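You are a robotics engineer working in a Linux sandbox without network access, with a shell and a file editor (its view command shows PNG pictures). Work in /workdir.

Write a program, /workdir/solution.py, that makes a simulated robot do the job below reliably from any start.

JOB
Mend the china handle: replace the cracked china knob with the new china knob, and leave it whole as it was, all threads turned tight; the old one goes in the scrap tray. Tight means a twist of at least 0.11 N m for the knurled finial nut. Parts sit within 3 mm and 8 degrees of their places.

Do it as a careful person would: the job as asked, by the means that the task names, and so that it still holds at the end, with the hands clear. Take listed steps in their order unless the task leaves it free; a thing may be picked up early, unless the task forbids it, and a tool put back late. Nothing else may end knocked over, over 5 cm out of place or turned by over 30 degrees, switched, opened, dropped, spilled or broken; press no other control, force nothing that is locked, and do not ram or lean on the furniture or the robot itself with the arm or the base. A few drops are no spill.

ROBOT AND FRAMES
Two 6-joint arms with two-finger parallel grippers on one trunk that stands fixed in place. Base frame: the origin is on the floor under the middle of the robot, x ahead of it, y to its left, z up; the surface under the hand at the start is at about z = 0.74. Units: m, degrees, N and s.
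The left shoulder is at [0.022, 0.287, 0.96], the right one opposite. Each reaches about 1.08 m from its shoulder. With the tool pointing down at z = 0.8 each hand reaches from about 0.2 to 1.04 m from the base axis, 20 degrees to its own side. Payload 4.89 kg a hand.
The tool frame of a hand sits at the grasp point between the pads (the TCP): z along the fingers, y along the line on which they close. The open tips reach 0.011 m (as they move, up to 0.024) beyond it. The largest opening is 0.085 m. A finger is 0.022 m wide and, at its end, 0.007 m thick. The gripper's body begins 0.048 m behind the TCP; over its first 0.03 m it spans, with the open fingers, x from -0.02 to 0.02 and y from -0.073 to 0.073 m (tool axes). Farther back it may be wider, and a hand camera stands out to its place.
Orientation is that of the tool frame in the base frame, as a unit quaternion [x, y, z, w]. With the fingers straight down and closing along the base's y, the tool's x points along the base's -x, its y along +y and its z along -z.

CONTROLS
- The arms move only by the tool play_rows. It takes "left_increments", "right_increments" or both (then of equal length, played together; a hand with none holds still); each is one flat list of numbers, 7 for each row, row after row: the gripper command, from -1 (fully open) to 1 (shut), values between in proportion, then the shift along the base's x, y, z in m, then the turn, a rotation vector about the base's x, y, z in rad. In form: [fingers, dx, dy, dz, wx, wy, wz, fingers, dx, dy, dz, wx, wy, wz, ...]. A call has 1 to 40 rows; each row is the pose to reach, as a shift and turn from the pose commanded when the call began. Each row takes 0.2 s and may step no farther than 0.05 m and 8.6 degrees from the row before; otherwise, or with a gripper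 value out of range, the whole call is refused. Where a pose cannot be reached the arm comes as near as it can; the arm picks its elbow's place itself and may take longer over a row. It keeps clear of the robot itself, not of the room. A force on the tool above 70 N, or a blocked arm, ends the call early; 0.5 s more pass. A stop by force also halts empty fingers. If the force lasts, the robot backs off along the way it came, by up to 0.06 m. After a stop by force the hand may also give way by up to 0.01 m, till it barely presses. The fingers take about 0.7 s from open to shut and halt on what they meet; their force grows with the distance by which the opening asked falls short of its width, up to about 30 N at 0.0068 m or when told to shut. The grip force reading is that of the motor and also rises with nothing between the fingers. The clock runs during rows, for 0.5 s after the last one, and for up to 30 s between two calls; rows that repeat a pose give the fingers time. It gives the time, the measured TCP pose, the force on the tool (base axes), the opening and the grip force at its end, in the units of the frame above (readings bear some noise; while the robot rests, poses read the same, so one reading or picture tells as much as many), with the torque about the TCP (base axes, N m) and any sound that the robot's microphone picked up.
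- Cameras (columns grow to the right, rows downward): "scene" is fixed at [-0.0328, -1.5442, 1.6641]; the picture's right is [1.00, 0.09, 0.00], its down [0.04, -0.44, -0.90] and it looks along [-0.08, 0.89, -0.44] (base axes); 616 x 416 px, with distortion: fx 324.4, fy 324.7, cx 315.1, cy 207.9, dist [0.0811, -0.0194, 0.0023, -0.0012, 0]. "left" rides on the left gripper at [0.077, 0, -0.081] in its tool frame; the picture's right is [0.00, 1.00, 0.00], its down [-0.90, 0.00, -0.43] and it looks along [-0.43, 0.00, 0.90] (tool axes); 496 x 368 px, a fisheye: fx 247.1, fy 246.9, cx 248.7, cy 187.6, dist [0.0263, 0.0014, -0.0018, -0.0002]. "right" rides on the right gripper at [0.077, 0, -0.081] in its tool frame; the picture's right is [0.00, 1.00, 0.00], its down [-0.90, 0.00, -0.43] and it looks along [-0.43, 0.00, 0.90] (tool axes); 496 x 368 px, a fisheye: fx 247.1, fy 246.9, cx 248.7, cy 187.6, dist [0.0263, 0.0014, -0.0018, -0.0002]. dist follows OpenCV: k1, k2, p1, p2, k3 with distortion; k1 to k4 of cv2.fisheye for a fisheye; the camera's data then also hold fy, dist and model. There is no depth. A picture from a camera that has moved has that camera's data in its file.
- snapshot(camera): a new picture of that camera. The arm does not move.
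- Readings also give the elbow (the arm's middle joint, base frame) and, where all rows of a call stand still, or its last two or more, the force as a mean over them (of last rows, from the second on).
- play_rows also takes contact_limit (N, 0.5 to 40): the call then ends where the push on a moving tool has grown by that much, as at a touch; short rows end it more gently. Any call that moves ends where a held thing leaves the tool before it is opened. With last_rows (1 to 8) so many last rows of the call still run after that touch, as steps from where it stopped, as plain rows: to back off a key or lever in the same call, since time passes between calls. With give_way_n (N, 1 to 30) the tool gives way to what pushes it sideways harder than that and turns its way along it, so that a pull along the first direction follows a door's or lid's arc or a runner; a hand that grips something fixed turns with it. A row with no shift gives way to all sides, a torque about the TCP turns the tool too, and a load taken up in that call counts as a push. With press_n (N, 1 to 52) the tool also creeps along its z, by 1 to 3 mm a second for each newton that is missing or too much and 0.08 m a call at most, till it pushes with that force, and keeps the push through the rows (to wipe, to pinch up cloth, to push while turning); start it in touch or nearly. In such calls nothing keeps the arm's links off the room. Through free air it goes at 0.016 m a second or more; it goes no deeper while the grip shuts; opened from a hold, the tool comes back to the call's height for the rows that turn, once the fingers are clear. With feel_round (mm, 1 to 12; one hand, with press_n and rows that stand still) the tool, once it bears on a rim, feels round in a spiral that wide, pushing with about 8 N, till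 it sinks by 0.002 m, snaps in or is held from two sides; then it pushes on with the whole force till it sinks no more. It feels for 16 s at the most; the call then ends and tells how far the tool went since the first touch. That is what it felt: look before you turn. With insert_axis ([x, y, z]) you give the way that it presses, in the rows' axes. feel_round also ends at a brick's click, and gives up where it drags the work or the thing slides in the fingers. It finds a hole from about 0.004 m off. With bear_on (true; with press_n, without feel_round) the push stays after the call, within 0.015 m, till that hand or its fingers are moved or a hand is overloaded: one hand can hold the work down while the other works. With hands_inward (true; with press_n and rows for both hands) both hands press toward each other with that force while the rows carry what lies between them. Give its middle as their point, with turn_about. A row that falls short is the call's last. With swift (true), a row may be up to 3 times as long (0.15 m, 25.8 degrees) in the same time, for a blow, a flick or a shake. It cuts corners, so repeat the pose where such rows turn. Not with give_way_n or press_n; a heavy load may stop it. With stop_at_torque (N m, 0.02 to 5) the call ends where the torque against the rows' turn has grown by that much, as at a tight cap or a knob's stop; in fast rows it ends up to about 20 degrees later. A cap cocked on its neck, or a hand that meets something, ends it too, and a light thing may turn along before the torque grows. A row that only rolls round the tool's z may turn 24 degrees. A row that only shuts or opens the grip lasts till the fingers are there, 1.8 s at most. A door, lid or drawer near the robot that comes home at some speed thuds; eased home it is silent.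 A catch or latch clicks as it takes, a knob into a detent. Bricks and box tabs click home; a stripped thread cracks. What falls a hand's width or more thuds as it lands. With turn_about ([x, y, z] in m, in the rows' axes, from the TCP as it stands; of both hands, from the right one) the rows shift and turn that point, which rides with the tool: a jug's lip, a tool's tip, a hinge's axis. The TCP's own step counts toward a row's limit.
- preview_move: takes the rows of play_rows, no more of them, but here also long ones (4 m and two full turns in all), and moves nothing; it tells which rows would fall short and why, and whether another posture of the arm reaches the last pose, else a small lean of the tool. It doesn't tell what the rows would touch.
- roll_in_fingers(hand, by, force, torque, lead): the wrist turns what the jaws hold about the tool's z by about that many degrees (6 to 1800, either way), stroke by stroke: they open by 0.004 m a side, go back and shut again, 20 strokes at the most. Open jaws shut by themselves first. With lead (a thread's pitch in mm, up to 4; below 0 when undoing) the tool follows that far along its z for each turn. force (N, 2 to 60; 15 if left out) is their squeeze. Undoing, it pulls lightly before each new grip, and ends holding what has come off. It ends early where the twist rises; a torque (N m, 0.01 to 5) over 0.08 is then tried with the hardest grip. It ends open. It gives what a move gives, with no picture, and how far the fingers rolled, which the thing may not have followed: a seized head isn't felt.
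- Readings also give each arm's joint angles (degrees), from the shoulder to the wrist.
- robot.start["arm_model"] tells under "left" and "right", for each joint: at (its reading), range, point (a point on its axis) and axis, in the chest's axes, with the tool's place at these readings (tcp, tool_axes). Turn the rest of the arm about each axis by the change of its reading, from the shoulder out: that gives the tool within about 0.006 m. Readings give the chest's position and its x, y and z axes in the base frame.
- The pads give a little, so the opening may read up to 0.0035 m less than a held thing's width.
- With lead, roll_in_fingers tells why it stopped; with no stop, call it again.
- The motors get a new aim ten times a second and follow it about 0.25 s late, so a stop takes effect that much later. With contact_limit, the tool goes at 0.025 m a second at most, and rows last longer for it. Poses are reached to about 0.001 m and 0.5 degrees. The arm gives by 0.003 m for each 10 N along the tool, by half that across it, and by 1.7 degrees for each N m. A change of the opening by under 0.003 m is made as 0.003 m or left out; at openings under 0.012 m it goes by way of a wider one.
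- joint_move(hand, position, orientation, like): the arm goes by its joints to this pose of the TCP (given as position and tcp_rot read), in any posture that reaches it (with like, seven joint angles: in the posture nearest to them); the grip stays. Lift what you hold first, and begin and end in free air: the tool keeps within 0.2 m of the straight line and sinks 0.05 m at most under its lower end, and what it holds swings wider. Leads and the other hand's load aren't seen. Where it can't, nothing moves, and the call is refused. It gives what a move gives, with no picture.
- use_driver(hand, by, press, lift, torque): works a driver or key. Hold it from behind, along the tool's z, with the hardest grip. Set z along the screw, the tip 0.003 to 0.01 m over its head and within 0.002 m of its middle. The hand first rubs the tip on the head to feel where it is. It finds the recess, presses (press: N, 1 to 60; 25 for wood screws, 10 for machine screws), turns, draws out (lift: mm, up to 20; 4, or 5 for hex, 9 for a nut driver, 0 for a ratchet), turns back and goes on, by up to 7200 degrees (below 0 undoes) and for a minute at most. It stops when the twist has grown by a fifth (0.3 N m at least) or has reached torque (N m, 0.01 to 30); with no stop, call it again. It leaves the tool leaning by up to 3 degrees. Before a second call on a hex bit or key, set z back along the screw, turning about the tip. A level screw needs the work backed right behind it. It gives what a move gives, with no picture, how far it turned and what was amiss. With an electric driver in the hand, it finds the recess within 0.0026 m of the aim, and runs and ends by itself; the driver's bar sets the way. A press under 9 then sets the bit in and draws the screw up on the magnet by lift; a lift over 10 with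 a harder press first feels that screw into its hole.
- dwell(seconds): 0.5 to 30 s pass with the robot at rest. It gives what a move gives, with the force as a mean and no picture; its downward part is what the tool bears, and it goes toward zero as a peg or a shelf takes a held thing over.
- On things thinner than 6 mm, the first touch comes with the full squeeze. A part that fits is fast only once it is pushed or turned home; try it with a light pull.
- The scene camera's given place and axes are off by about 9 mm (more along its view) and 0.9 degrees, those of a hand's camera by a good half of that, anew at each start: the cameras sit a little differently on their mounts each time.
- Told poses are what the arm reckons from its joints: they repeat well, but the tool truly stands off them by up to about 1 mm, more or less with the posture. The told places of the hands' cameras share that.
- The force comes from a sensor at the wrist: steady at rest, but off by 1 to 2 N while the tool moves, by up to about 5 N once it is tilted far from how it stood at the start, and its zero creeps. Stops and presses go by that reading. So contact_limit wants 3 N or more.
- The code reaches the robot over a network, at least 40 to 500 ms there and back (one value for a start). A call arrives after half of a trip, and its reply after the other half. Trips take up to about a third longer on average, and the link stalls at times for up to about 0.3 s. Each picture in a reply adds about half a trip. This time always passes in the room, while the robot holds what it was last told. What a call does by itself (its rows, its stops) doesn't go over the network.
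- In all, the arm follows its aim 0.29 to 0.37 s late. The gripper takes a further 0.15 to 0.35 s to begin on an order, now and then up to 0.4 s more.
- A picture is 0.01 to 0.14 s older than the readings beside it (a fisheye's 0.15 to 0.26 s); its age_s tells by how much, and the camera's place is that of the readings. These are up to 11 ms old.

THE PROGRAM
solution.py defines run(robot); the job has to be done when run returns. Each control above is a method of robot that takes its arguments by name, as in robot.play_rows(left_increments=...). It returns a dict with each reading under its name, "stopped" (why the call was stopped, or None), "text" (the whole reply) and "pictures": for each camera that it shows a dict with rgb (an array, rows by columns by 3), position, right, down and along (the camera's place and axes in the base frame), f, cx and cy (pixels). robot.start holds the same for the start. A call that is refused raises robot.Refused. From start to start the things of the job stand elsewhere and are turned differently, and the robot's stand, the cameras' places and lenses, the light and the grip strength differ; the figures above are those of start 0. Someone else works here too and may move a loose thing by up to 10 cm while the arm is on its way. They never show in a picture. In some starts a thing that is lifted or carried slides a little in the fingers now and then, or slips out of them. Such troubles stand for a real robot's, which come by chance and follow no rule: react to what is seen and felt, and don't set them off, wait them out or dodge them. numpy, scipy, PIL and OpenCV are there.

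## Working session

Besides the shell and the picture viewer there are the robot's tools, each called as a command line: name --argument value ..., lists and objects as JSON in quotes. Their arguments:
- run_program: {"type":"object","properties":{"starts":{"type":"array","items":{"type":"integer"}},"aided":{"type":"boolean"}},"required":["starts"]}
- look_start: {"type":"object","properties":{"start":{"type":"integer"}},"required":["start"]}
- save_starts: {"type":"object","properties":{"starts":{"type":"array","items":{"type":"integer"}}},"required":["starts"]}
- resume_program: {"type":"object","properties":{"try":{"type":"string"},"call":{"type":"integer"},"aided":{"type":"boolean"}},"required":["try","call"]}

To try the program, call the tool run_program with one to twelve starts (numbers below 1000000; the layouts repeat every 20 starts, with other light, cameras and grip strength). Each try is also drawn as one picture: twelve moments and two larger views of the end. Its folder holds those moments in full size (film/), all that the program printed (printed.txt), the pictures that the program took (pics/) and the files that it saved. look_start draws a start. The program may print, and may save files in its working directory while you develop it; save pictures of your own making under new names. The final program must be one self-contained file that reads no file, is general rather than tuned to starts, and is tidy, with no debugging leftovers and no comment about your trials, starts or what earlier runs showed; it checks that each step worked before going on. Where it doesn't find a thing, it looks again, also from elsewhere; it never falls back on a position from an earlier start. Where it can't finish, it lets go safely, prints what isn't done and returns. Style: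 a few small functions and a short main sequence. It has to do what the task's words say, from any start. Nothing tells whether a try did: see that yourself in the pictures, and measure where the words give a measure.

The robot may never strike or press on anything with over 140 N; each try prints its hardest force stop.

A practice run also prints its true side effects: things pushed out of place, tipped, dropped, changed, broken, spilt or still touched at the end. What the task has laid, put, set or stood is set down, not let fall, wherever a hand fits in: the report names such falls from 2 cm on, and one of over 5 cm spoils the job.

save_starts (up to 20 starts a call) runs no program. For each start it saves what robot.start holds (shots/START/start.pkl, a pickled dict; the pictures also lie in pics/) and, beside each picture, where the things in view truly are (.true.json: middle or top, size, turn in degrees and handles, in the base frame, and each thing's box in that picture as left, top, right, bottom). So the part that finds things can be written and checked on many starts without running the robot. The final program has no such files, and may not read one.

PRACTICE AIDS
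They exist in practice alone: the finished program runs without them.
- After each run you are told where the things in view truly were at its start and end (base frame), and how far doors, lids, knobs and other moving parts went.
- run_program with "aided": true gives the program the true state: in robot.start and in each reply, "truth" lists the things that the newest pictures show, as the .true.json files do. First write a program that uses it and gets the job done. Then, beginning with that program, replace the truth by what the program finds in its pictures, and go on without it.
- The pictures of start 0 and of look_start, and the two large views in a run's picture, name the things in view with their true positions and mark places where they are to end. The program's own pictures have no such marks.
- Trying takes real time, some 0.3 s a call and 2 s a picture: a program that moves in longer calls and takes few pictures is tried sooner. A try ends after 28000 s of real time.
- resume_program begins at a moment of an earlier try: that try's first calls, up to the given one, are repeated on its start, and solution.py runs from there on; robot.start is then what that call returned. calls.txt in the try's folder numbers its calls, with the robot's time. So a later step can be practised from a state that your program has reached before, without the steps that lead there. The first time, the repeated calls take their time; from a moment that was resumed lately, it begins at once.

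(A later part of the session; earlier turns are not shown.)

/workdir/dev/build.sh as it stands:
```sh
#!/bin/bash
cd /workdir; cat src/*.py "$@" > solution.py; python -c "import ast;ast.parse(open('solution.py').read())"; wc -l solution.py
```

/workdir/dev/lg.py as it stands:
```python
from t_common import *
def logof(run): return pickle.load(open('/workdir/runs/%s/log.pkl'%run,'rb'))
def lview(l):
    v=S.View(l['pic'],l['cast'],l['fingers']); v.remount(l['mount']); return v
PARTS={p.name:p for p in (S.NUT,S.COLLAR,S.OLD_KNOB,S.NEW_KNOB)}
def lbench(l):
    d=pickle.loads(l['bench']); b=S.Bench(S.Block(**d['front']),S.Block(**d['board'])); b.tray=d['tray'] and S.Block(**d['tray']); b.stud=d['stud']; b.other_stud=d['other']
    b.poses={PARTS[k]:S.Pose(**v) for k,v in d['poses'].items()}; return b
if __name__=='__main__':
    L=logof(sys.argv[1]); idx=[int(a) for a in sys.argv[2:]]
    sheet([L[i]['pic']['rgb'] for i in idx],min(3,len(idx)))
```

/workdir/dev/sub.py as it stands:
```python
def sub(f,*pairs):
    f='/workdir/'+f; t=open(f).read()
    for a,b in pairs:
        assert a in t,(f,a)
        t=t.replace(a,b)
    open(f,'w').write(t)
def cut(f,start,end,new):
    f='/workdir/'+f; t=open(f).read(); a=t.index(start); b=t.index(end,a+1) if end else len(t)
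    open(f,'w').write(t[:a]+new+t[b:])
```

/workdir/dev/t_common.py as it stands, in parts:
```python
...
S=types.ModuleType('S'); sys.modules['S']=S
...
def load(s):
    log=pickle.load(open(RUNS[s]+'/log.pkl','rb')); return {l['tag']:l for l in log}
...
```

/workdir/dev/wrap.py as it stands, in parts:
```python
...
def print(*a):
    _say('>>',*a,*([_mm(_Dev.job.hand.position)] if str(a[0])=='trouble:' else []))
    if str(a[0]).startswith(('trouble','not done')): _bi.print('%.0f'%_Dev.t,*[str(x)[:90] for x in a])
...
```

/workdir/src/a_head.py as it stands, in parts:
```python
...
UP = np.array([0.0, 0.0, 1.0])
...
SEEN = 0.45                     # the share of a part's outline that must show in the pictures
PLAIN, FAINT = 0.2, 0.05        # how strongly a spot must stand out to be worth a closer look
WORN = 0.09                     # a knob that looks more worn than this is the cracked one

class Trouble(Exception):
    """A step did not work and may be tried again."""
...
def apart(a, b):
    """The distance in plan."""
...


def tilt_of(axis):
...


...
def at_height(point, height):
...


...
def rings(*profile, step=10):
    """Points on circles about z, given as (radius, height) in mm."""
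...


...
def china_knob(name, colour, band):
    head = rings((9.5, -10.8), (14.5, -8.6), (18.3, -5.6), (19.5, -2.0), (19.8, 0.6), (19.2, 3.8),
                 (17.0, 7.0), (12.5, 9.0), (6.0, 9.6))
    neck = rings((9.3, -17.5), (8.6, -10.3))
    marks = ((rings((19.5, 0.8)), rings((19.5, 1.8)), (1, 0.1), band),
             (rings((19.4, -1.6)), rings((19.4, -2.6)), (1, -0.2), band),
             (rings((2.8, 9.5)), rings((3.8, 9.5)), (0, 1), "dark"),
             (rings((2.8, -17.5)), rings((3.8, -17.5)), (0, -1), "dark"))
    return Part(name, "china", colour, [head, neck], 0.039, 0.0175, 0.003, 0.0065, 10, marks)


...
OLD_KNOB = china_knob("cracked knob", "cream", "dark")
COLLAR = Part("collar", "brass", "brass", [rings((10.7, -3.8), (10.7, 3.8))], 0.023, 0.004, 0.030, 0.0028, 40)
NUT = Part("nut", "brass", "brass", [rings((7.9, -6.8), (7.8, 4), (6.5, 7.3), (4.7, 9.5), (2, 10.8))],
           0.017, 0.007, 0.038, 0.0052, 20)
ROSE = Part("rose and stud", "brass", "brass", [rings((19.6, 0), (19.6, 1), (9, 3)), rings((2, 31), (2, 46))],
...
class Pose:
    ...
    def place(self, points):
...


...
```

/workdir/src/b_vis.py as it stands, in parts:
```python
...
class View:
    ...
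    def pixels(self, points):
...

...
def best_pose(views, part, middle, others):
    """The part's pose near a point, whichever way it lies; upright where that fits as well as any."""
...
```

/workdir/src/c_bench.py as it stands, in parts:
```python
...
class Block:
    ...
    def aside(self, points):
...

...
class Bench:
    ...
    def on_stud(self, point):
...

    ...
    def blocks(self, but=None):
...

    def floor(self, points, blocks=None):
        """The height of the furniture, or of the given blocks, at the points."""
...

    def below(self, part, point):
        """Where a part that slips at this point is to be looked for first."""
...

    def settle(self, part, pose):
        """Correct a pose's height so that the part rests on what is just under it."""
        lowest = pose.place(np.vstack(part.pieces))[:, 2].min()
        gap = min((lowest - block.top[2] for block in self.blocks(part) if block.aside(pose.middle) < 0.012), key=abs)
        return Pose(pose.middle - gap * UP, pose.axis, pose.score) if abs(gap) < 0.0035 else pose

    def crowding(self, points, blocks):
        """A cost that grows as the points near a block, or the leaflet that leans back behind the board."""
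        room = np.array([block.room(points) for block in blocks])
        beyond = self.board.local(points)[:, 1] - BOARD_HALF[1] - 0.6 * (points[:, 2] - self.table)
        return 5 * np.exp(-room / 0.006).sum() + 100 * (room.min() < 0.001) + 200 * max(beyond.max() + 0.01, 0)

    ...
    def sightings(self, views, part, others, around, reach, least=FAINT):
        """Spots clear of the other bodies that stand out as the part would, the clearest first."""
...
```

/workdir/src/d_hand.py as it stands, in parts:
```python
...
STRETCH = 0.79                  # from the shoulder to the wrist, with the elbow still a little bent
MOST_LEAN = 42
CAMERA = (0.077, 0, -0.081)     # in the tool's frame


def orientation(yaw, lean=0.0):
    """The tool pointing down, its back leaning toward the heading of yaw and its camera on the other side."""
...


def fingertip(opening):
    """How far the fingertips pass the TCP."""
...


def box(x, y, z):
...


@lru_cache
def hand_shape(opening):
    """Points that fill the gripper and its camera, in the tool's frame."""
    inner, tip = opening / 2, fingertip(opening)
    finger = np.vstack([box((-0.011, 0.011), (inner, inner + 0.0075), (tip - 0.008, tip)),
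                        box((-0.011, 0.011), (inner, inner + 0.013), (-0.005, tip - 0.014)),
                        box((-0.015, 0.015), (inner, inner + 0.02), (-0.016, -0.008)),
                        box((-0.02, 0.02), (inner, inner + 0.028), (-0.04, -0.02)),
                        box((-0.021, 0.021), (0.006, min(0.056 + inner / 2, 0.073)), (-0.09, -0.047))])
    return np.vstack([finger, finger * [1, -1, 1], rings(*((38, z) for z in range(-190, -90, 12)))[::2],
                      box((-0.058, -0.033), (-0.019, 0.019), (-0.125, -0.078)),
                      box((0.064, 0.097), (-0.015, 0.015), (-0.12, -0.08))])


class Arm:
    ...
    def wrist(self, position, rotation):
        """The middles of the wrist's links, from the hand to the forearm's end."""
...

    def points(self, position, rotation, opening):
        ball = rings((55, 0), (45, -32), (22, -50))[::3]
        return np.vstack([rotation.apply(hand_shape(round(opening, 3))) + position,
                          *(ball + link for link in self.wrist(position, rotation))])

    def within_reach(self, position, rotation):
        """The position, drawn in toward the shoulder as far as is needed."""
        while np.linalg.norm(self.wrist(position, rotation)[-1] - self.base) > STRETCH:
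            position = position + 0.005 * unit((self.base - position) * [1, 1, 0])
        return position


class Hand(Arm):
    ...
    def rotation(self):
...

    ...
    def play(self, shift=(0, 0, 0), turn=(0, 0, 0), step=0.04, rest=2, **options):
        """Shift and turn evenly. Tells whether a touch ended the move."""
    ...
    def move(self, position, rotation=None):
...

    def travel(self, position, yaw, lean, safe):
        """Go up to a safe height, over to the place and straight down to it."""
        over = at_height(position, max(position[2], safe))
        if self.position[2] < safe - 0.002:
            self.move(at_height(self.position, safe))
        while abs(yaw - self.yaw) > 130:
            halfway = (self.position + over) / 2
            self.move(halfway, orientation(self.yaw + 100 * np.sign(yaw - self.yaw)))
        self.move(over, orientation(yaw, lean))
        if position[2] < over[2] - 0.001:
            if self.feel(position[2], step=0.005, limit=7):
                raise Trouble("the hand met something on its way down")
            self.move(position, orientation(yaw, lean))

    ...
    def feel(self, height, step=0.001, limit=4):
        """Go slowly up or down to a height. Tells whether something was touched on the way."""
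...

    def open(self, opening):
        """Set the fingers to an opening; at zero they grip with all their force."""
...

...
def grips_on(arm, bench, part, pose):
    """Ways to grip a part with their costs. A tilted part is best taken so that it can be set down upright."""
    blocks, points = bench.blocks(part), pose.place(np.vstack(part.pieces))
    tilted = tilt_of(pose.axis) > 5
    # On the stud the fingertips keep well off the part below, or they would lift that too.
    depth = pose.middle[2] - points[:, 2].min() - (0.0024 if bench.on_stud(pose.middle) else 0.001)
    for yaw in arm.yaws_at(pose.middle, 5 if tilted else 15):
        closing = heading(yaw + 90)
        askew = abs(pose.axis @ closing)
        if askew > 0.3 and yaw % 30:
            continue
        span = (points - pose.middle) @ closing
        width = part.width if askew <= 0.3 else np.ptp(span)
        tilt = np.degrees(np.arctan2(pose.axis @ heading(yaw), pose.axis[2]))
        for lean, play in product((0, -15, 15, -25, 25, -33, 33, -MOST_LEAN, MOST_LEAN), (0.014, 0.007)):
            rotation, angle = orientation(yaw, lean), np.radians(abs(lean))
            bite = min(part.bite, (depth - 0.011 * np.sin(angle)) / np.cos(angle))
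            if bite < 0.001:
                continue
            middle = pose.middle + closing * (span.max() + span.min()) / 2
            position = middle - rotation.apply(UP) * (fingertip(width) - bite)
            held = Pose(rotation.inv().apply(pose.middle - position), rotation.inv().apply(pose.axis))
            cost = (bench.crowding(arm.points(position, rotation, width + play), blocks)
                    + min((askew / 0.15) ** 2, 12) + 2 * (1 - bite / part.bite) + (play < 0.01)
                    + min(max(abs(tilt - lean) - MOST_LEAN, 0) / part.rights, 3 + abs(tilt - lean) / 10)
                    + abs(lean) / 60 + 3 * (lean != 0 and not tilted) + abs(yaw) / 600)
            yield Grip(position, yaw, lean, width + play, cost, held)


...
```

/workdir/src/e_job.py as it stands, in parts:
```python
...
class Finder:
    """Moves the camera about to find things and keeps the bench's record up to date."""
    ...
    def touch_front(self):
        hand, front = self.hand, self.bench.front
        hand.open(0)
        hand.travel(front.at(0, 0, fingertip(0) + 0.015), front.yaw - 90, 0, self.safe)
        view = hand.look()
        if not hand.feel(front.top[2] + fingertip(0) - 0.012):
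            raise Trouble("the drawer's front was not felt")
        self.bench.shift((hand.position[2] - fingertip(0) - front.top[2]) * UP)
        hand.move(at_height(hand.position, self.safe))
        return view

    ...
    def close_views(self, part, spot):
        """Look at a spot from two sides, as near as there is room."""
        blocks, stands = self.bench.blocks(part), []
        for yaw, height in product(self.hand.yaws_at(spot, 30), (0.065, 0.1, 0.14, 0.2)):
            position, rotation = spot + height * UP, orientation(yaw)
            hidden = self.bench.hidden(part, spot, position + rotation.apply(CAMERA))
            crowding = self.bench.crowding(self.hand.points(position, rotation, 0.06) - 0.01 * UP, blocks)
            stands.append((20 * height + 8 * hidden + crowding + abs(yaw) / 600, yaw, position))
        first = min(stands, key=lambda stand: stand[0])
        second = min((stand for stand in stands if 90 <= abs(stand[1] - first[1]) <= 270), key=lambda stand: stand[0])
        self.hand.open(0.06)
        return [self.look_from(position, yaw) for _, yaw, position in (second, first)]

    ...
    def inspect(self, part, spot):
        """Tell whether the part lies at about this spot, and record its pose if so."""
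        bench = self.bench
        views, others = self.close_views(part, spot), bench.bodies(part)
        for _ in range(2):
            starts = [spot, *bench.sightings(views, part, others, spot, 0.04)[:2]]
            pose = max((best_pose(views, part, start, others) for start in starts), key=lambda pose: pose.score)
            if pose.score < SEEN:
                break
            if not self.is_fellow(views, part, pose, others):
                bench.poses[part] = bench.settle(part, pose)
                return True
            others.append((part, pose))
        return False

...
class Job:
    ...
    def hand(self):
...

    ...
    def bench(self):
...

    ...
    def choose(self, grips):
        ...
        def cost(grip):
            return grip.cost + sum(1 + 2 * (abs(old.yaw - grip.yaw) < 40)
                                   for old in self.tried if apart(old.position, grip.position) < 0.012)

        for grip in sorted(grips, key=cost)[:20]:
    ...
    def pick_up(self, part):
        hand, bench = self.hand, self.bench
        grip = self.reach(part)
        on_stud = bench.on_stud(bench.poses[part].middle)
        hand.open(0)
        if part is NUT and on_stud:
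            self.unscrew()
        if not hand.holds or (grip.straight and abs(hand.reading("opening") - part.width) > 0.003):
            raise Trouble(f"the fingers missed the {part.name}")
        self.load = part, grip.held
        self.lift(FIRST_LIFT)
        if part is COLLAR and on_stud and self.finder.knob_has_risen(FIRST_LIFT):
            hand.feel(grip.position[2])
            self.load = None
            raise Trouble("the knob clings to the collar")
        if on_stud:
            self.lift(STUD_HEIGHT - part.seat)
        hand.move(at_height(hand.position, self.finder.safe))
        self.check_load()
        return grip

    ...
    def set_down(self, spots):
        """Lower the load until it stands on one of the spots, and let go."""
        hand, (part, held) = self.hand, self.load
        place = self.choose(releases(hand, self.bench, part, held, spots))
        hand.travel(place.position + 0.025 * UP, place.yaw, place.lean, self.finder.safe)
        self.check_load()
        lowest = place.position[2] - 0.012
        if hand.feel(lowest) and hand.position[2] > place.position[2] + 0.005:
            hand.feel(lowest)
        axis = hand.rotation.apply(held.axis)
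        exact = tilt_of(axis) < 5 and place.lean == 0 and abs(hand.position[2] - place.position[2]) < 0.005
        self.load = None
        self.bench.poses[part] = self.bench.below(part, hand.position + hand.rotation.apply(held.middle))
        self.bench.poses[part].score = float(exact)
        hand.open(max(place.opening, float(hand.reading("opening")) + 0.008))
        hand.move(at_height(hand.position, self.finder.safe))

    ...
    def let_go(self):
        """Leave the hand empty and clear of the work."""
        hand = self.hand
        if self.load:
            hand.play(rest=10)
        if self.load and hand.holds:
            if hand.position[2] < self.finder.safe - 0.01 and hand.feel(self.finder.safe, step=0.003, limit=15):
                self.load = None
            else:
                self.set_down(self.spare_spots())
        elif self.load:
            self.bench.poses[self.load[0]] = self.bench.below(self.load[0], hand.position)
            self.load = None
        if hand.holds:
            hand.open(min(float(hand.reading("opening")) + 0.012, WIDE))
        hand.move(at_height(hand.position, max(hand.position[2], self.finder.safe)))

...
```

```bash
cd /workdir/dev && python3 lg.py 030_start43 167 168 238 239 242 243; grep -n "best" ../runs/030_start43/out.txt | awk '$1+0>=249' | cut -c1-150 | sed -n 1,12p
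```

```text
254:2219.4 #883 best [119, 120] cracked knob at [547.8, 91.3, 776.7] tilt 118 head -90 score 0.21 ERR [48.8, 299.9, 23.6] true tilt 50
255:2242.7 #897 best [123, 124] cracked knob at [525.2, 192.8, 860.7] tilt 88 head -180 score 0.17 ERR [30.2, 397.8, 105.6] true tilt 50
256:2266.8 #910 best [126, 127] cracked knob at [733.0, -66.0, 764.6] tilt 120 head -180 score 0.24 ERR [237.5, 139.0, 11.6] true tilt 50
257:2266.8 #910 best [126, 127] cracked knob at [733.5, -58.9, 763.0] tilt 122 head 179 score 0.23 ERR [237.8, 146.1, 10.1] true tilt 50
258:2266.8 #910 best [126, 127] cracked knob at [744.3, -113.3, 747.6] tilt 71 head 54 score 0.28 ERR [243.0, 88.6, -8.7] true tilt 50
259:2287.2 #920 best [128, 129] cracked knob at [737.6, -36.6, 752.9] tilt 79 head 177 score 0.31 ERR [242.6, 168.2, -2.9] true tilt 50
260:2287.2 #920 best [128, 129] cracked knob at [733.4, -71.8, 762.9] tilt 120 head -179 score 0.24 ERR [237.9, 133.2, 9.9] true tilt 50
261:2315.4 #935 best [132, 133] cracked knob at [587.7, 213.4, 876.5] tilt 124 head 180 score 0.22 ERR [92.0, 418.4, 123.7] true tilt 50
262:2339.0 #948 best [135, 136] cracked knob at [553.1, 238.1, 872.4] tilt 123 head 138 score 0.20 ERR [56.6, 440.9, 119.6] true tilt 50
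263:2339.0 #948 best [135, 136] cracked knob at [530.2, 200.8, 872.5] tilt 118 head 135 score 0.15 ERR [33.7, 403.3, 119.4] true tilt 50
264:2339.0 #948 best [135, 136] cracked knob at [587.8, 204.3, 863.9] tilt 130 head -10 score 0.15 ERR [85.8, 409.8, 111.5] true tilt 50
265:2361.7 #959 best [137, 138] cracked knob at [586.8, 194.9, 875.3] tilt 121 head 179 score 0.20 ERR [91.2, 399.9, 122.4] true tilt 50
```

View /workdir/dev/m.png

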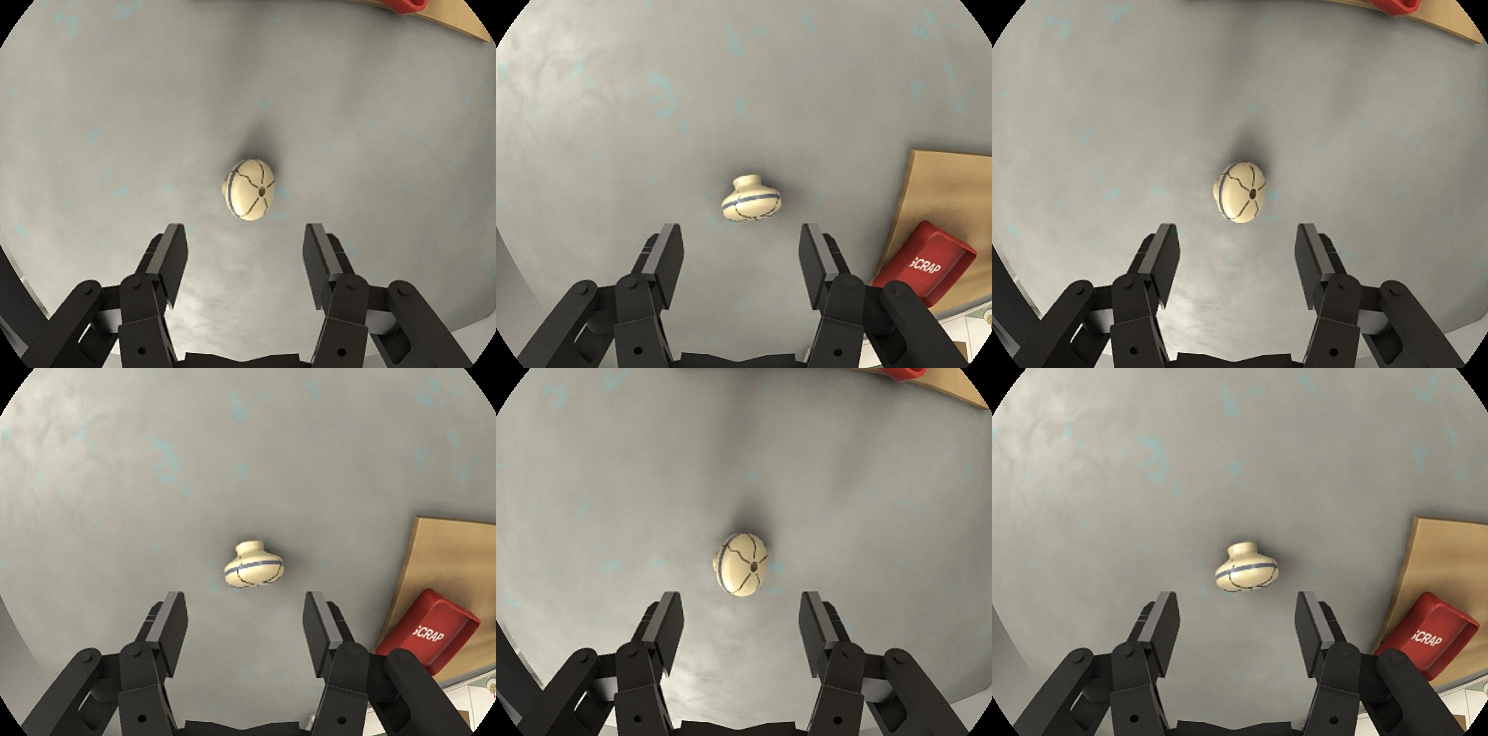

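```bash
cd /workdir/dev && cat t_common.py; cat > t_cream.py <<'E'
from lg import *
import cv2
def crop(run,i,name='cracked china knob',r=45):
    l=logof(run)[i]; v=lview(l); c=v.pixels(np.array(l['truth'][name]['centre'])).round().astype(int)
    sl=np.s_[max(c[1]-r,0):c[1]+r,max(c[0]-r,0):c[0]+r]
    R,G,B=cv2.split(v.rgb); T=R+G+B+40
    ims=[v.rgb[sl]]+[np.dstack([x[sl]]*3) for x in ((v.channel['cream']-1.2)*150,(v.channel['white']-1.2)*150,(G-B)/T*1500,(R-G)/T*1500+60,np.log(T)*150-750)]
    print(run,i,l['cast'].round(2),v.rgb[c[1],c[0]].round())
    return np.hstack([cv2.resize(np.clip(x,0,255).astype(np.uint8),(220,220)) for x in ims])
im=np.vstack([crop('030_start43',167),crop('030_start43',168),crop('030_start46',22),crop('030_start43',5)])
cv2.imwrite('m.png',im[...,::-1])
E
python3 t_cream.py
```

```text
import sys,pickle,glob,time,types,re
import numpy as np, cv2
from PIL import Image
S=types.ModuleType('S'); sys.modules['S']=S
exec(compile(''.join(open(f).read() for f in sorted(glob.glob('/workdir/src/*.py'))),'S','exec'),S.__dict__)
from scipy.spatial.transform import Rotation as Rot
np.set_printoptions(precision=1,suppress=True,linewidth=200)
RUNS={int(d.split('start')[1]):d for d in glob.glob('/workdir/runs/01[3456]_start*')}
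def load(s):
    log=pickle.load(open(RUNS[s]+'/log.pkl','rb')); return {l['tag']:l for l in log}
def tru(l,name):
    for t in l['truth']:
        if t['name']==name and 'centre' in t: return t
def fingers(l):
    w=float(l['opening']); tip=np.interp(w,[0,.016,.03,.038,.05,.06,.085],[.0243,.0246,.024,.0232,.0213,.0193,.0113]); R=Rot.from_quat(l['q']); out=[]
    for s in(-1,1):
        out.append(R.apply([[x,s*y,z] for x in(-.011,.011) for y in (w/2,w/2+.014) for z in(tip,tip-.04)])+l['p'])
    return out
def view(l,cast,mount=None):
    v=S.View(l['pic'],cast,fingers(l))
    if mount is not None: v.remount(mount)
    return v
def draw(v,bodies,half=40,zoom=4):
    c=v.pixels(bodies[0][1].middle); x0,y0=int(c[0])-half,int(c[1])-half
    im=cv2.warpAffine(v.picture['rgb'],np.float32([[zoom,0,(-x0+.5)*zoom-.5],[0,zoom,(-y0+.5)*zoom-.5]]),(2*half*zoom,2*half*zoom),flags=cv2.INTER_CUBIC)
    for i,pts,px,n,ch in S.edges(v,bodies):
        for p in px:
            q=(p-[x0,y0]+.5)*zoom-.5; cv2.circle(im,(int(q[0]*16),int(q[1]*16)),14,{'white':(255,0,0),'cream':(255,0,0),'brass':(255,0,255),'blue':(0,255,0),'dark':(0,255,255)}[ch],-1,cv2.LINE_AA,4)
    return im
def sheet(ims,cols,f='/workdir/dev/m.png'):
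    ims=list(ims); ims+=[ims[0]*0]*(-len(ims)%cols)
    Image.fromarray(np.vstack([np.hstack(ims[i:i+cols]) for i in range(0,len(ims),cols)])).save(f)
def stack(xy,front,knob):
    return [(p,S.Pose(np.array([*xy,front+p.seat+p.foot]),S.UP)) for p in (knob,S.COLLAR,S.NUT)]
def calib(L,tags=('c0','c1','c2','c3','c4','c5','c6'),zs=0.0003):
    cast=S.colour_cast(L['survey']['pic']); n=np.array(tru(L['c1'],'knurled finial nut')['centre'][:2])
    vs=[view(L[t],cast) for t in tags]
    def model(x): return stack(n+x[:2],0.854+x[4],S.OLD_KNOB)+stack(n+[0,.11]+x[2:4],0.854+x[4],S.NEW_KNOB), x[5:]
    x,sc=S.align(vs,model,np.array([.01]*4+[zs]+[.005]*3+[.01]*3),(14,12,8,6,4,3,2,2))
    return cast,x,sc,vs,model
030_start43 167 [1.  1.  0.9] [212. 195. 161.]
030_start43 168 [1.  1.  0.9] [118. 124. 141.]
030_start46 22 [1. 1. 1.] [226. 211. 176.]
030_start43 5 [1.  1.  0.9] [121.  92.  36.]
```

View /workdir/dev/m.png

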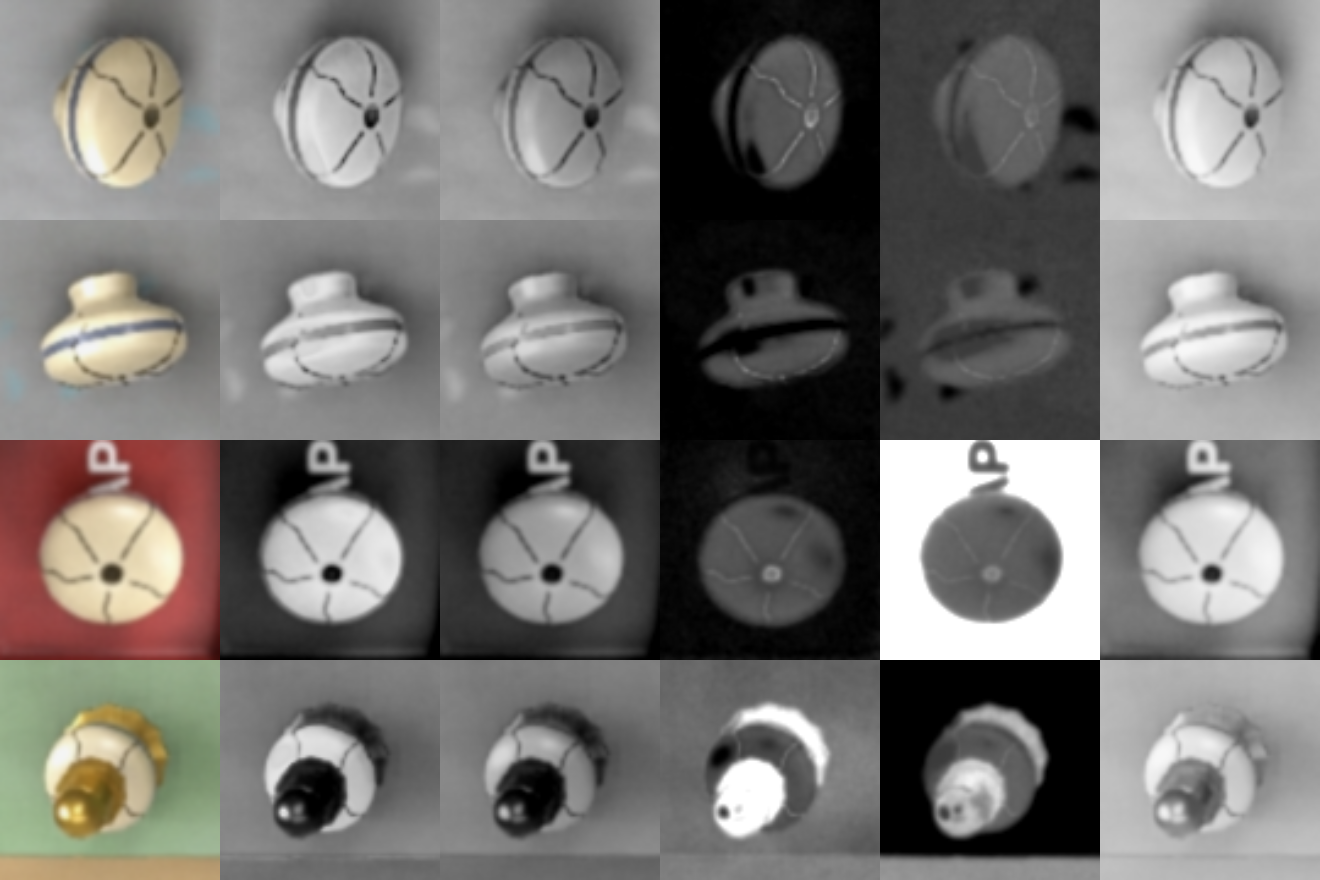

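```bash
cd /workdir/dev && nproc && free -g | head -2 && cat > mk_cases.py <<'E'
from lg import *
import re,os
N={'nut':'knurled finial nut','collar':'brass collar','cracked knob':'cracked china knob','new knob':'china knob'}
cases=[]; rng=np.random.default_rng(0)
for d in sorted(glob.glob('/workdir/runs/02[89]_*')+glob.glob('/workdir/runs/03*_*')):
    run=os.path.basename(d)
    if not os.path.exists(d+'/log.pkl'): continue
    L=logof(run); seen=set(); neg=0
    for line in open(d+'/out.txt'):
        m=re.search(r'best \[(\d+), (\d+)\] (.*?) at',line)
        if not m or m.group(1) in seen: continue
        seen.add(m.group(1)); i,j,name=int(m.group(1)),int(m.group(2)),m.group(3)
        t=L[j]['truth'].get(N[name])
        if t is None: continue
        spot=np.mean(np.vstack(L[j]['fingers']),0)
        pos=np.linalg.norm(spot[:2]-t['centre'][:2])<0.03
        if not pos:
            neg+=1
            if neg>12 and rng.random()>0.1: continue
        cases.append(dict(run=run,i=i,name=name,pos=pos,t=t,spot=spot,l=[L[i],L[j]]))
print(len(cases),sum(c['pos'] for c in cases))
pickle.dump(cases,open('cases.pkl','wb'))
E
python3 mk_cases.py; ls -la cases.pkl
```

```text
2
               total        used        free      shared  buff/cache   available
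Mem:               3           0           3           0           0           3
329 187
-rw-r--r-- 1 agent agent 363956159 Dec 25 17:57 cases.pkl
```

```bash
cd /workdir/dev && cat > t_insp.py <<'E'
import os; os.environ['OMP_NUM_THREADS']='1'; os.environ['OPENBLAS_NUM_THREADS']='1'
from lg import *
from multiprocessing import Pool
cv2.setNumThreads(1)
C=pickle.load(open('cases.pkl','rb'))
def one(k):
    c=C[k]; b=lbench(c['l'][1]); part=PARTS[c['name']]; b.poses.pop(part,None)
    f=S.Finder(None); f.bench=b; vs=[lview(l) for l in c['l']]; f.close_views=lambda *a:vs
    spot=c['spot'].copy(); spot[2]=b.floor(spot)+.4*part.width
    if b.on_stud(spot): spot=b.below(part,spot).middle
    t0=time.time(); ok=f.inspect(part,spot); dt=time.time()-t0
    if not ok: return k,None,0,0,0,dt
    p=b.poses[part]; cc=p.place(np.array([0,0,{'nut':.002,'collar':0}.get(part.name,-.004)]))
    te=abs(S.tilt_of(p.axis)-c['t']['tilt'])
    if part is S.COLLAR: te=min(te,abs(180-S.tilt_of(p.axis)-c['t']['tilt']))
    return k,(cc-c['t']['centre'])*1000,te,p.score,S.tilt_of(p.axis),dt
sel=[k for k,c in enumerate(C) if sys.argv[1]=='all' or (sys.argv[1]=='pos')==c['pos']] if sys.argv[1] in('all','pos','neg') else [int(a) for a in sys.argv[1:]]
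good=0; sc=[]
with Pool(2) as P: R=P.map(one,sel,1)
for k,e,te,s,ti,dt in R:
    c=C[k]; bad=(e is None and c['pos']) or (e is not None and (np.abs(e).max()>2.6 or te>12))
    if e is not None and not bad: sc.append(s)
    if bad or len(sel)<15: print(k,c['run'],c['i'],c['name'],'pos' if c['pos'] else 'NEG','err',e,'tilt %.0f/%s'%(ti,c['t']['tilt']),'score %.2f'%s)
    good+=not bad
print(good,'of',len(R),'time %.1f'%np.mean([r[-1] for r in R]),'scores',np.percentile(sc,[0,2,10,50]).round(2).tolist() if sc else '')
E
time python3 t_insp.py pos
```

```text
124 030_start42 66 new knob pos err [ 3.8  0.3 -7.3] tilt 33/33 score 0.46
161 030_start43 167 cracked knob pos err [ 0.7 -1.6 -5.6] tilt 48/50 score 0.54
175 030_start44 38 cracked knob pos err [ 0.7  1.4 -3.8] tilt 92/90 score 0.71
213 030_start46 66 cracked knob pos err [ 3.5  1.  -0.5] tilt 161/7 score 0.66
216 030_start46 83 cracked knob pos err [3.7 2.2 0.1] tilt 158/7 score 0.58
235 030_start47 33 nut pos err [-1.1  0.1  1.1] tilt 76/90 score 0.86
252 030_start49 26 nut pos err None tilt 0/0 score 0.00
253 030_start49 34 nut pos err None tilt 0/0 score 0.00
265 030_start49 72 nut pos err None tilt 0/0 score 0.00
267 030_start49 100 nut pos err None tilt 0/0 score 0.00
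269 030_start49 148 nut pos err None tilt 0/0 score 0.00
271 030_start49 171 nut pos err None tilt 0/0 score 0.00
274 030_start49 240 nut pos err None tilt 0/0 score 0.00
275 030_start49 265 nut pos err None tilt 0/0 score 0.00
280 030_start49 336 nut pos err None tilt 0/0 score 0.00
281 030_start49 350 nut pos err None tilt 0/0 score 0.00
282 030_start49 382 nut pos err None tilt 0/0 score 0.00
170 of 187 time 1.3 scores [0.63, 0.72, 0.78, 0.83]
real	2m4.606s
user	4m2.956s
sys	0m1.120s
```

```bash
cd /workdir && sed -n 62,75p runs/030_start47/out.txt | cut -c1-420
```

```text
 582.0 #202 short [806.0, 89.7, 963.7] -> [811.7, 90.3, 963.4] err [-3.3, 0.1, -0.6] dt 1.5 [13.2, 68.6, 0.0, 5.5, 58.5, 86.3, 12.7] [-1.2, 0.7, 0.3]  tool's z of: [180.0, -160.0]
chest position: [-0.0001, -0.0002, 0.9599]
chest axes: [[1.0, 0.0, 0.0001], [0.0, 1.0, 0.0001], [-0.0001, -0.0001, 1.0]]
 591.0 #204 short [807.7, 90.8, 812.1] -> [811.7, 90.3, 812.3] err [-2.0, 1.1, 0.0] dt 1.6 [12.6, 81.4, 0.0, 1.4, 59.0, 84.6, 11.5] [-1.2, 0.6, 0.1] 
 591.0 #205 fit [35] nut at [803.2, 89.9, 748.6] tilt 77 head -3 score 0.89 ERR [-0.8, -0.2, 1.1] true tilt 90 moved [0.3, -0.3, 0.0]
 593.5 #207 feel to 767.3 True [812.8, 89.3, 797.2] open 0.0314 0.0 F [-0.4, 0.8, -0.5]
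 593.5 #207 >> trouble: the fingers met something above the nut [812.8, 89.3, 797.2]
 594.4 #208 short [812.8, 89.3, 797.2] -> [812.8, 89.3, 963.4] err [-2.0, 1.6, -144.7] dt 0.9 [12.6, 81.0, 0.0, 1.2, 58.9, 84.6, 12.2] [-0.3, 0.7, -0.8] out the tool's z of: [180.0, -160.0]
chest position: [-0.0001, -0.0001, 0.9599]
chest axes: [[1.0, 0.0, 0.0001], [0.0, 1.0, 0.0], [-0.0001, 0.0, 1.0]]
 594.4 #208 >> trouble: the hand did not get to its place [810.8, 90.9, 818.7]
 595.3 #209 short [810.8, 90.9, 818.7] -> [810.8, 90.9, 963.4] err [-2.3, 0.4, -120.7] dt 0.9 [12.7, 78.0, 0.0, 4.0, 59.1, 84.6, 12.2] [-0.7, 0.4, -0.4] out the tool's z of: [180.0, -160.0]
chest position: [-0.0001, -0.0001, 0.9599]
chest axes: [[1.0, 0.0, 0.0001], [0.0, 1.0, 0.0], [-0.0001, 0.0, 1.0]]
```

```bash
cd /workdir/dev && cat sub.py && cat > p1.py <<'E'
from sub import *
sub('src/a_head.py',
 ('0.039, 0.0175, 0.003, 0.0065, 10, marks','0.039, 0.0175, 0.003, 0.0065, 20, marks'),
 ('0.023, 0.004, 0.030, 0.0028, 40)','0.023, 0.004, 0.030, 0.0028, 45)'),
 ('0.017, 0.007, 0.038, 0.0052, 20)','0.017, 0.007, 0.038, 0.0052, 33)'))
cut('src/c_bench.py','    def settle(self','    def crowding(','''    def gap(self, part, pose):
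        """How far a part in this pose is above, or sunk into, the nearest thing that could bear it."""
        lowest = pose.place(np.vstack(part.pieces))[:, 2].min()
        return min((lowest - block.top[2] for block in self.blocks(part) if block.aside(pose.middle) < 0.012), key=abs)

    def resting_pose(self, views, part, starts, others):
        """The part's pose near one of the starting points. A pose that rests on something is preferred."""
        def merit(pose):
            return pose.score - 0.1 * (abs(self.gap(part, pose)) > RESTING)

        pose = max((best_pose(views, part, start, others) for start in starts), key=merit)
        if pose.score > SEEN / 2:
            pose = max(pose, best_pose(views, part, pose.middle - self.gap(part, pose) * UP, others), key=merit)
        gap = self.gap(part, pose)
        return Pose(pose.middle - gap * (abs(gap) <= RESTING) * UP, pose.axis, pose.score)

''')
sub('src/a_head.py',('WORN = 0.09 ','RESTING = 0.0035                # a part seen this near to a support rests on it\nWORN = 0.09 '))
sub('src/e_job.py',
 ('''            starts = [spot, *bench.sightings(views, part, others, spot, 0.04)[:2]]
            pose = max((best_pose(views, part, start, others) for start in starts), key=lambda pose: pose.score)
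''','''            pose = bench.resting_pose(views, part, [spot, *bench.sightings(views, part, others, spot, 0.04)[:2]], others)
'''),
 ('bench.poses[part] = bench.settle(part, pose)','bench.poses[part] = pose'),
 ('''            position, rotation = spot + height * UP, orientation(yaw)
''','''            rotation = orientation(yaw)
            position = self.hand.within_reach(spot + height * UP, rotation)
'''),
 ('''            return grip.cost + sum(1 + 2 * (abs(old.yaw - grip.yaw) < 40)
                                   for old in self.tried if apart(old.position, grip.position) < 0.012)
''','''            stretch = self.hand.stretch(at_height(grip.position, self.finder.safe), orientation(grip.yaw, grip.lean))
            again = sum(1 + 2 * (abs(old.yaw - grip.yaw) < 40)
                        for old in self.tried if apart(old.position, grip.position) < 0.012)
            return grip.cost + again + 2000 * max(stretch - STRETCH - 0.01, 0)
'''),
 ('''            hand.feel(lowest)
        axis''','''            hand.feel(lowest)
        if hand.position[2] > place.position[2] + 0.012:
            raise Trouble(f"something lies where the {part.name} was to go")
        axis'''),
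 ('        hand.move(at_height(hand.position, max(hand.position[2], self.finder.safe)))','        hand.rise(self.finder.safe)'))
s=open('/workdir/src/e_job.py').read()
s=s.replace('hand.move(at_height(hand.position, self.finder.safe))','hand.rise(self.finder.safe)').replace('hand.move(at_height(hand.position, self.safe))','hand.rise(self.safe)')
open('/workdir/src/e_job.py','w').write(s)
sub('src/d_hand.py',
 ('''    def within_reach(self''','''    def stretch(self, position, rotation):
        return np.linalg.norm(self.wrist(position, rotation)[-1] - self.base)

    def within_reach(self'''),
 ('while np.linalg.norm(self.wrist(position, rotation)[-1] - self.base) > STRETCH:','while self.stretch(position, rotation) > STRETCH:'),
 ('''    def travel(self''','''    def rise(self, height):
        """Go straight up to at least this height, or up and inward where the arm is at full stretch."""
        if self.position[2] < height - 0.002:
            self.play((height - self.position[2]) * UP)
        if self.position[2] < height - 0.006:
            self.move(self.within_reach(at_height(self.position, height), self.rotation))

    def travel(self'''),
 ('''        if self.position[2] < safe - 0.002:
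            self.move(at_height(self.position, safe))
''','''        self.rise(safe)
'''),
 ('''    def points(self, position, rotation, opening):
        ball = rings((55, 0), (45, -32), (22, -50))[::3]
        return np.vstack([rotation.apply(hand_shape(round(opening, 3))) + position,
''','''    def points(self, position, rotation, opening, play=0.0):
        ball = rings((55, 0), (45, -32), (22, -50))[::3]
        return np.vstack([rotation.apply(hand_shape(round(opening, 3), play)) + position,
'''),
 ('''def hand_shape(opening):
    """Points that fill the gripper and its camera, in the tool's frame."""
    inner, tip = opening / 2, fingertip(opening)
    finger = np.vstack([box((-0.011, 0.011), (inner, inner + 0.0075), (tip - 0.008, tip)),
''','''def hand_shape(opening, play):
    """Points that fill the gripper, its camera and the tips' way as they shut by play, in the tool's frame."""
    inner, tip = opening / 2, fingertip(opening)
    finger = np.vstack([box((-0.011, 0.011), (inner, inner + 0.0075), (tip - 0.008, tip)),
                        box((-0.011, 0.011), (inner - play / 2, inner - play / 4), (tip - 0.008, tip)),
'''),
 ('product((0, -15, 15, -25, 25, -33, 33, -MOST_LEAN, MOST_LEAN), (0.014, 0.007))','product(LEANS, (0.014, 0.007))'),
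 ('MOST_LEAN = 42\n','MOST_LEAN = 42\nLEANS = (0, -8, 8, -15, 15, -25, 25, -33, 33, -MOST_LEAN, MOST_LEAN)\n'),
 ('''            cost = (bench.crowding(arm.points(position, rotation, width + play), blocks)
''','''            tilt_left = max(abs(tilt - lean) - MOST_LEAN, 0)
            cost = (bench.crowding(arm.points(position, rotation, width + play, play), blocks)
'''),
 ('''                    + min(max(abs(tilt - lean) - MOST_LEAN, 0) / part.rights, 3 + abs(tilt - lean) / 10)
''','''                    + 6 * (tilt_left > part.rights) + tilt_left / 20
'''))
E
python3 p1.py && time python3 t_insp.py all
```

```text
def sub(f,*pairs):
    f='/workdir/'+f; t=open(f).read()
    for a,b in pairs:
        assert a in t,(f,a)
        t=t.replace(a,b)
    open(f,'w').write(t)
def cut(f,start,end,new):
    f='/workdir/'+f; t=open(f).read(); a=t.index(start); b=t.index(end,a+1) if end else len(t)
    open(f,'w').write(t[:a]+new+t[b:])
175 030_start44 38 cracked knob pos err [ 0.7  1.4 -3.7] tilt 92/90 score 0.72
235 030_start47 33 nut pos err [-1.1  0.1  1.1] tilt 76/90 score 0.86
252 030_start49 26 nut pos err None tilt 0/0 score 0.00
253 030_start49 34 nut pos err None tilt 0/0 score 0.00
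265 030_start49 72 nut pos err None tilt 0/0 score 0.00
267 030_start49 100 nut pos err None tilt 0/0 score 0.00
269 030_start49 148 nut pos err None tilt 0/0 score 0.00
271 030_start49 171 nut pos err None tilt 0/0 score 0.00
274 030_start49 240 nut pos err None tilt 0/0 score 0.00
275 030_start49 265 nut pos err None tilt 0/0 score 0.00
280 030_start49 336 nut pos err None tilt 0/0 score 0.00
281 030_start49 350 nut pos err None tilt 0/0 score 0.00
282 030_start49 382 nut pos err None tilt 0/0 score 0.00
316 of 329 time 1.8 scores [0.66, 0.72, 0.77, 0.83]
real	4m56.133s
user	9m33.183s
sys	0m2.072s
```

```bash
cd /workdir && dev/build.sh dev/wrap.py dev/sc_drop.py && python3 -c "import ast;ast.parse(open('solution.py').read())"
```

```text
1282 solution.py
```

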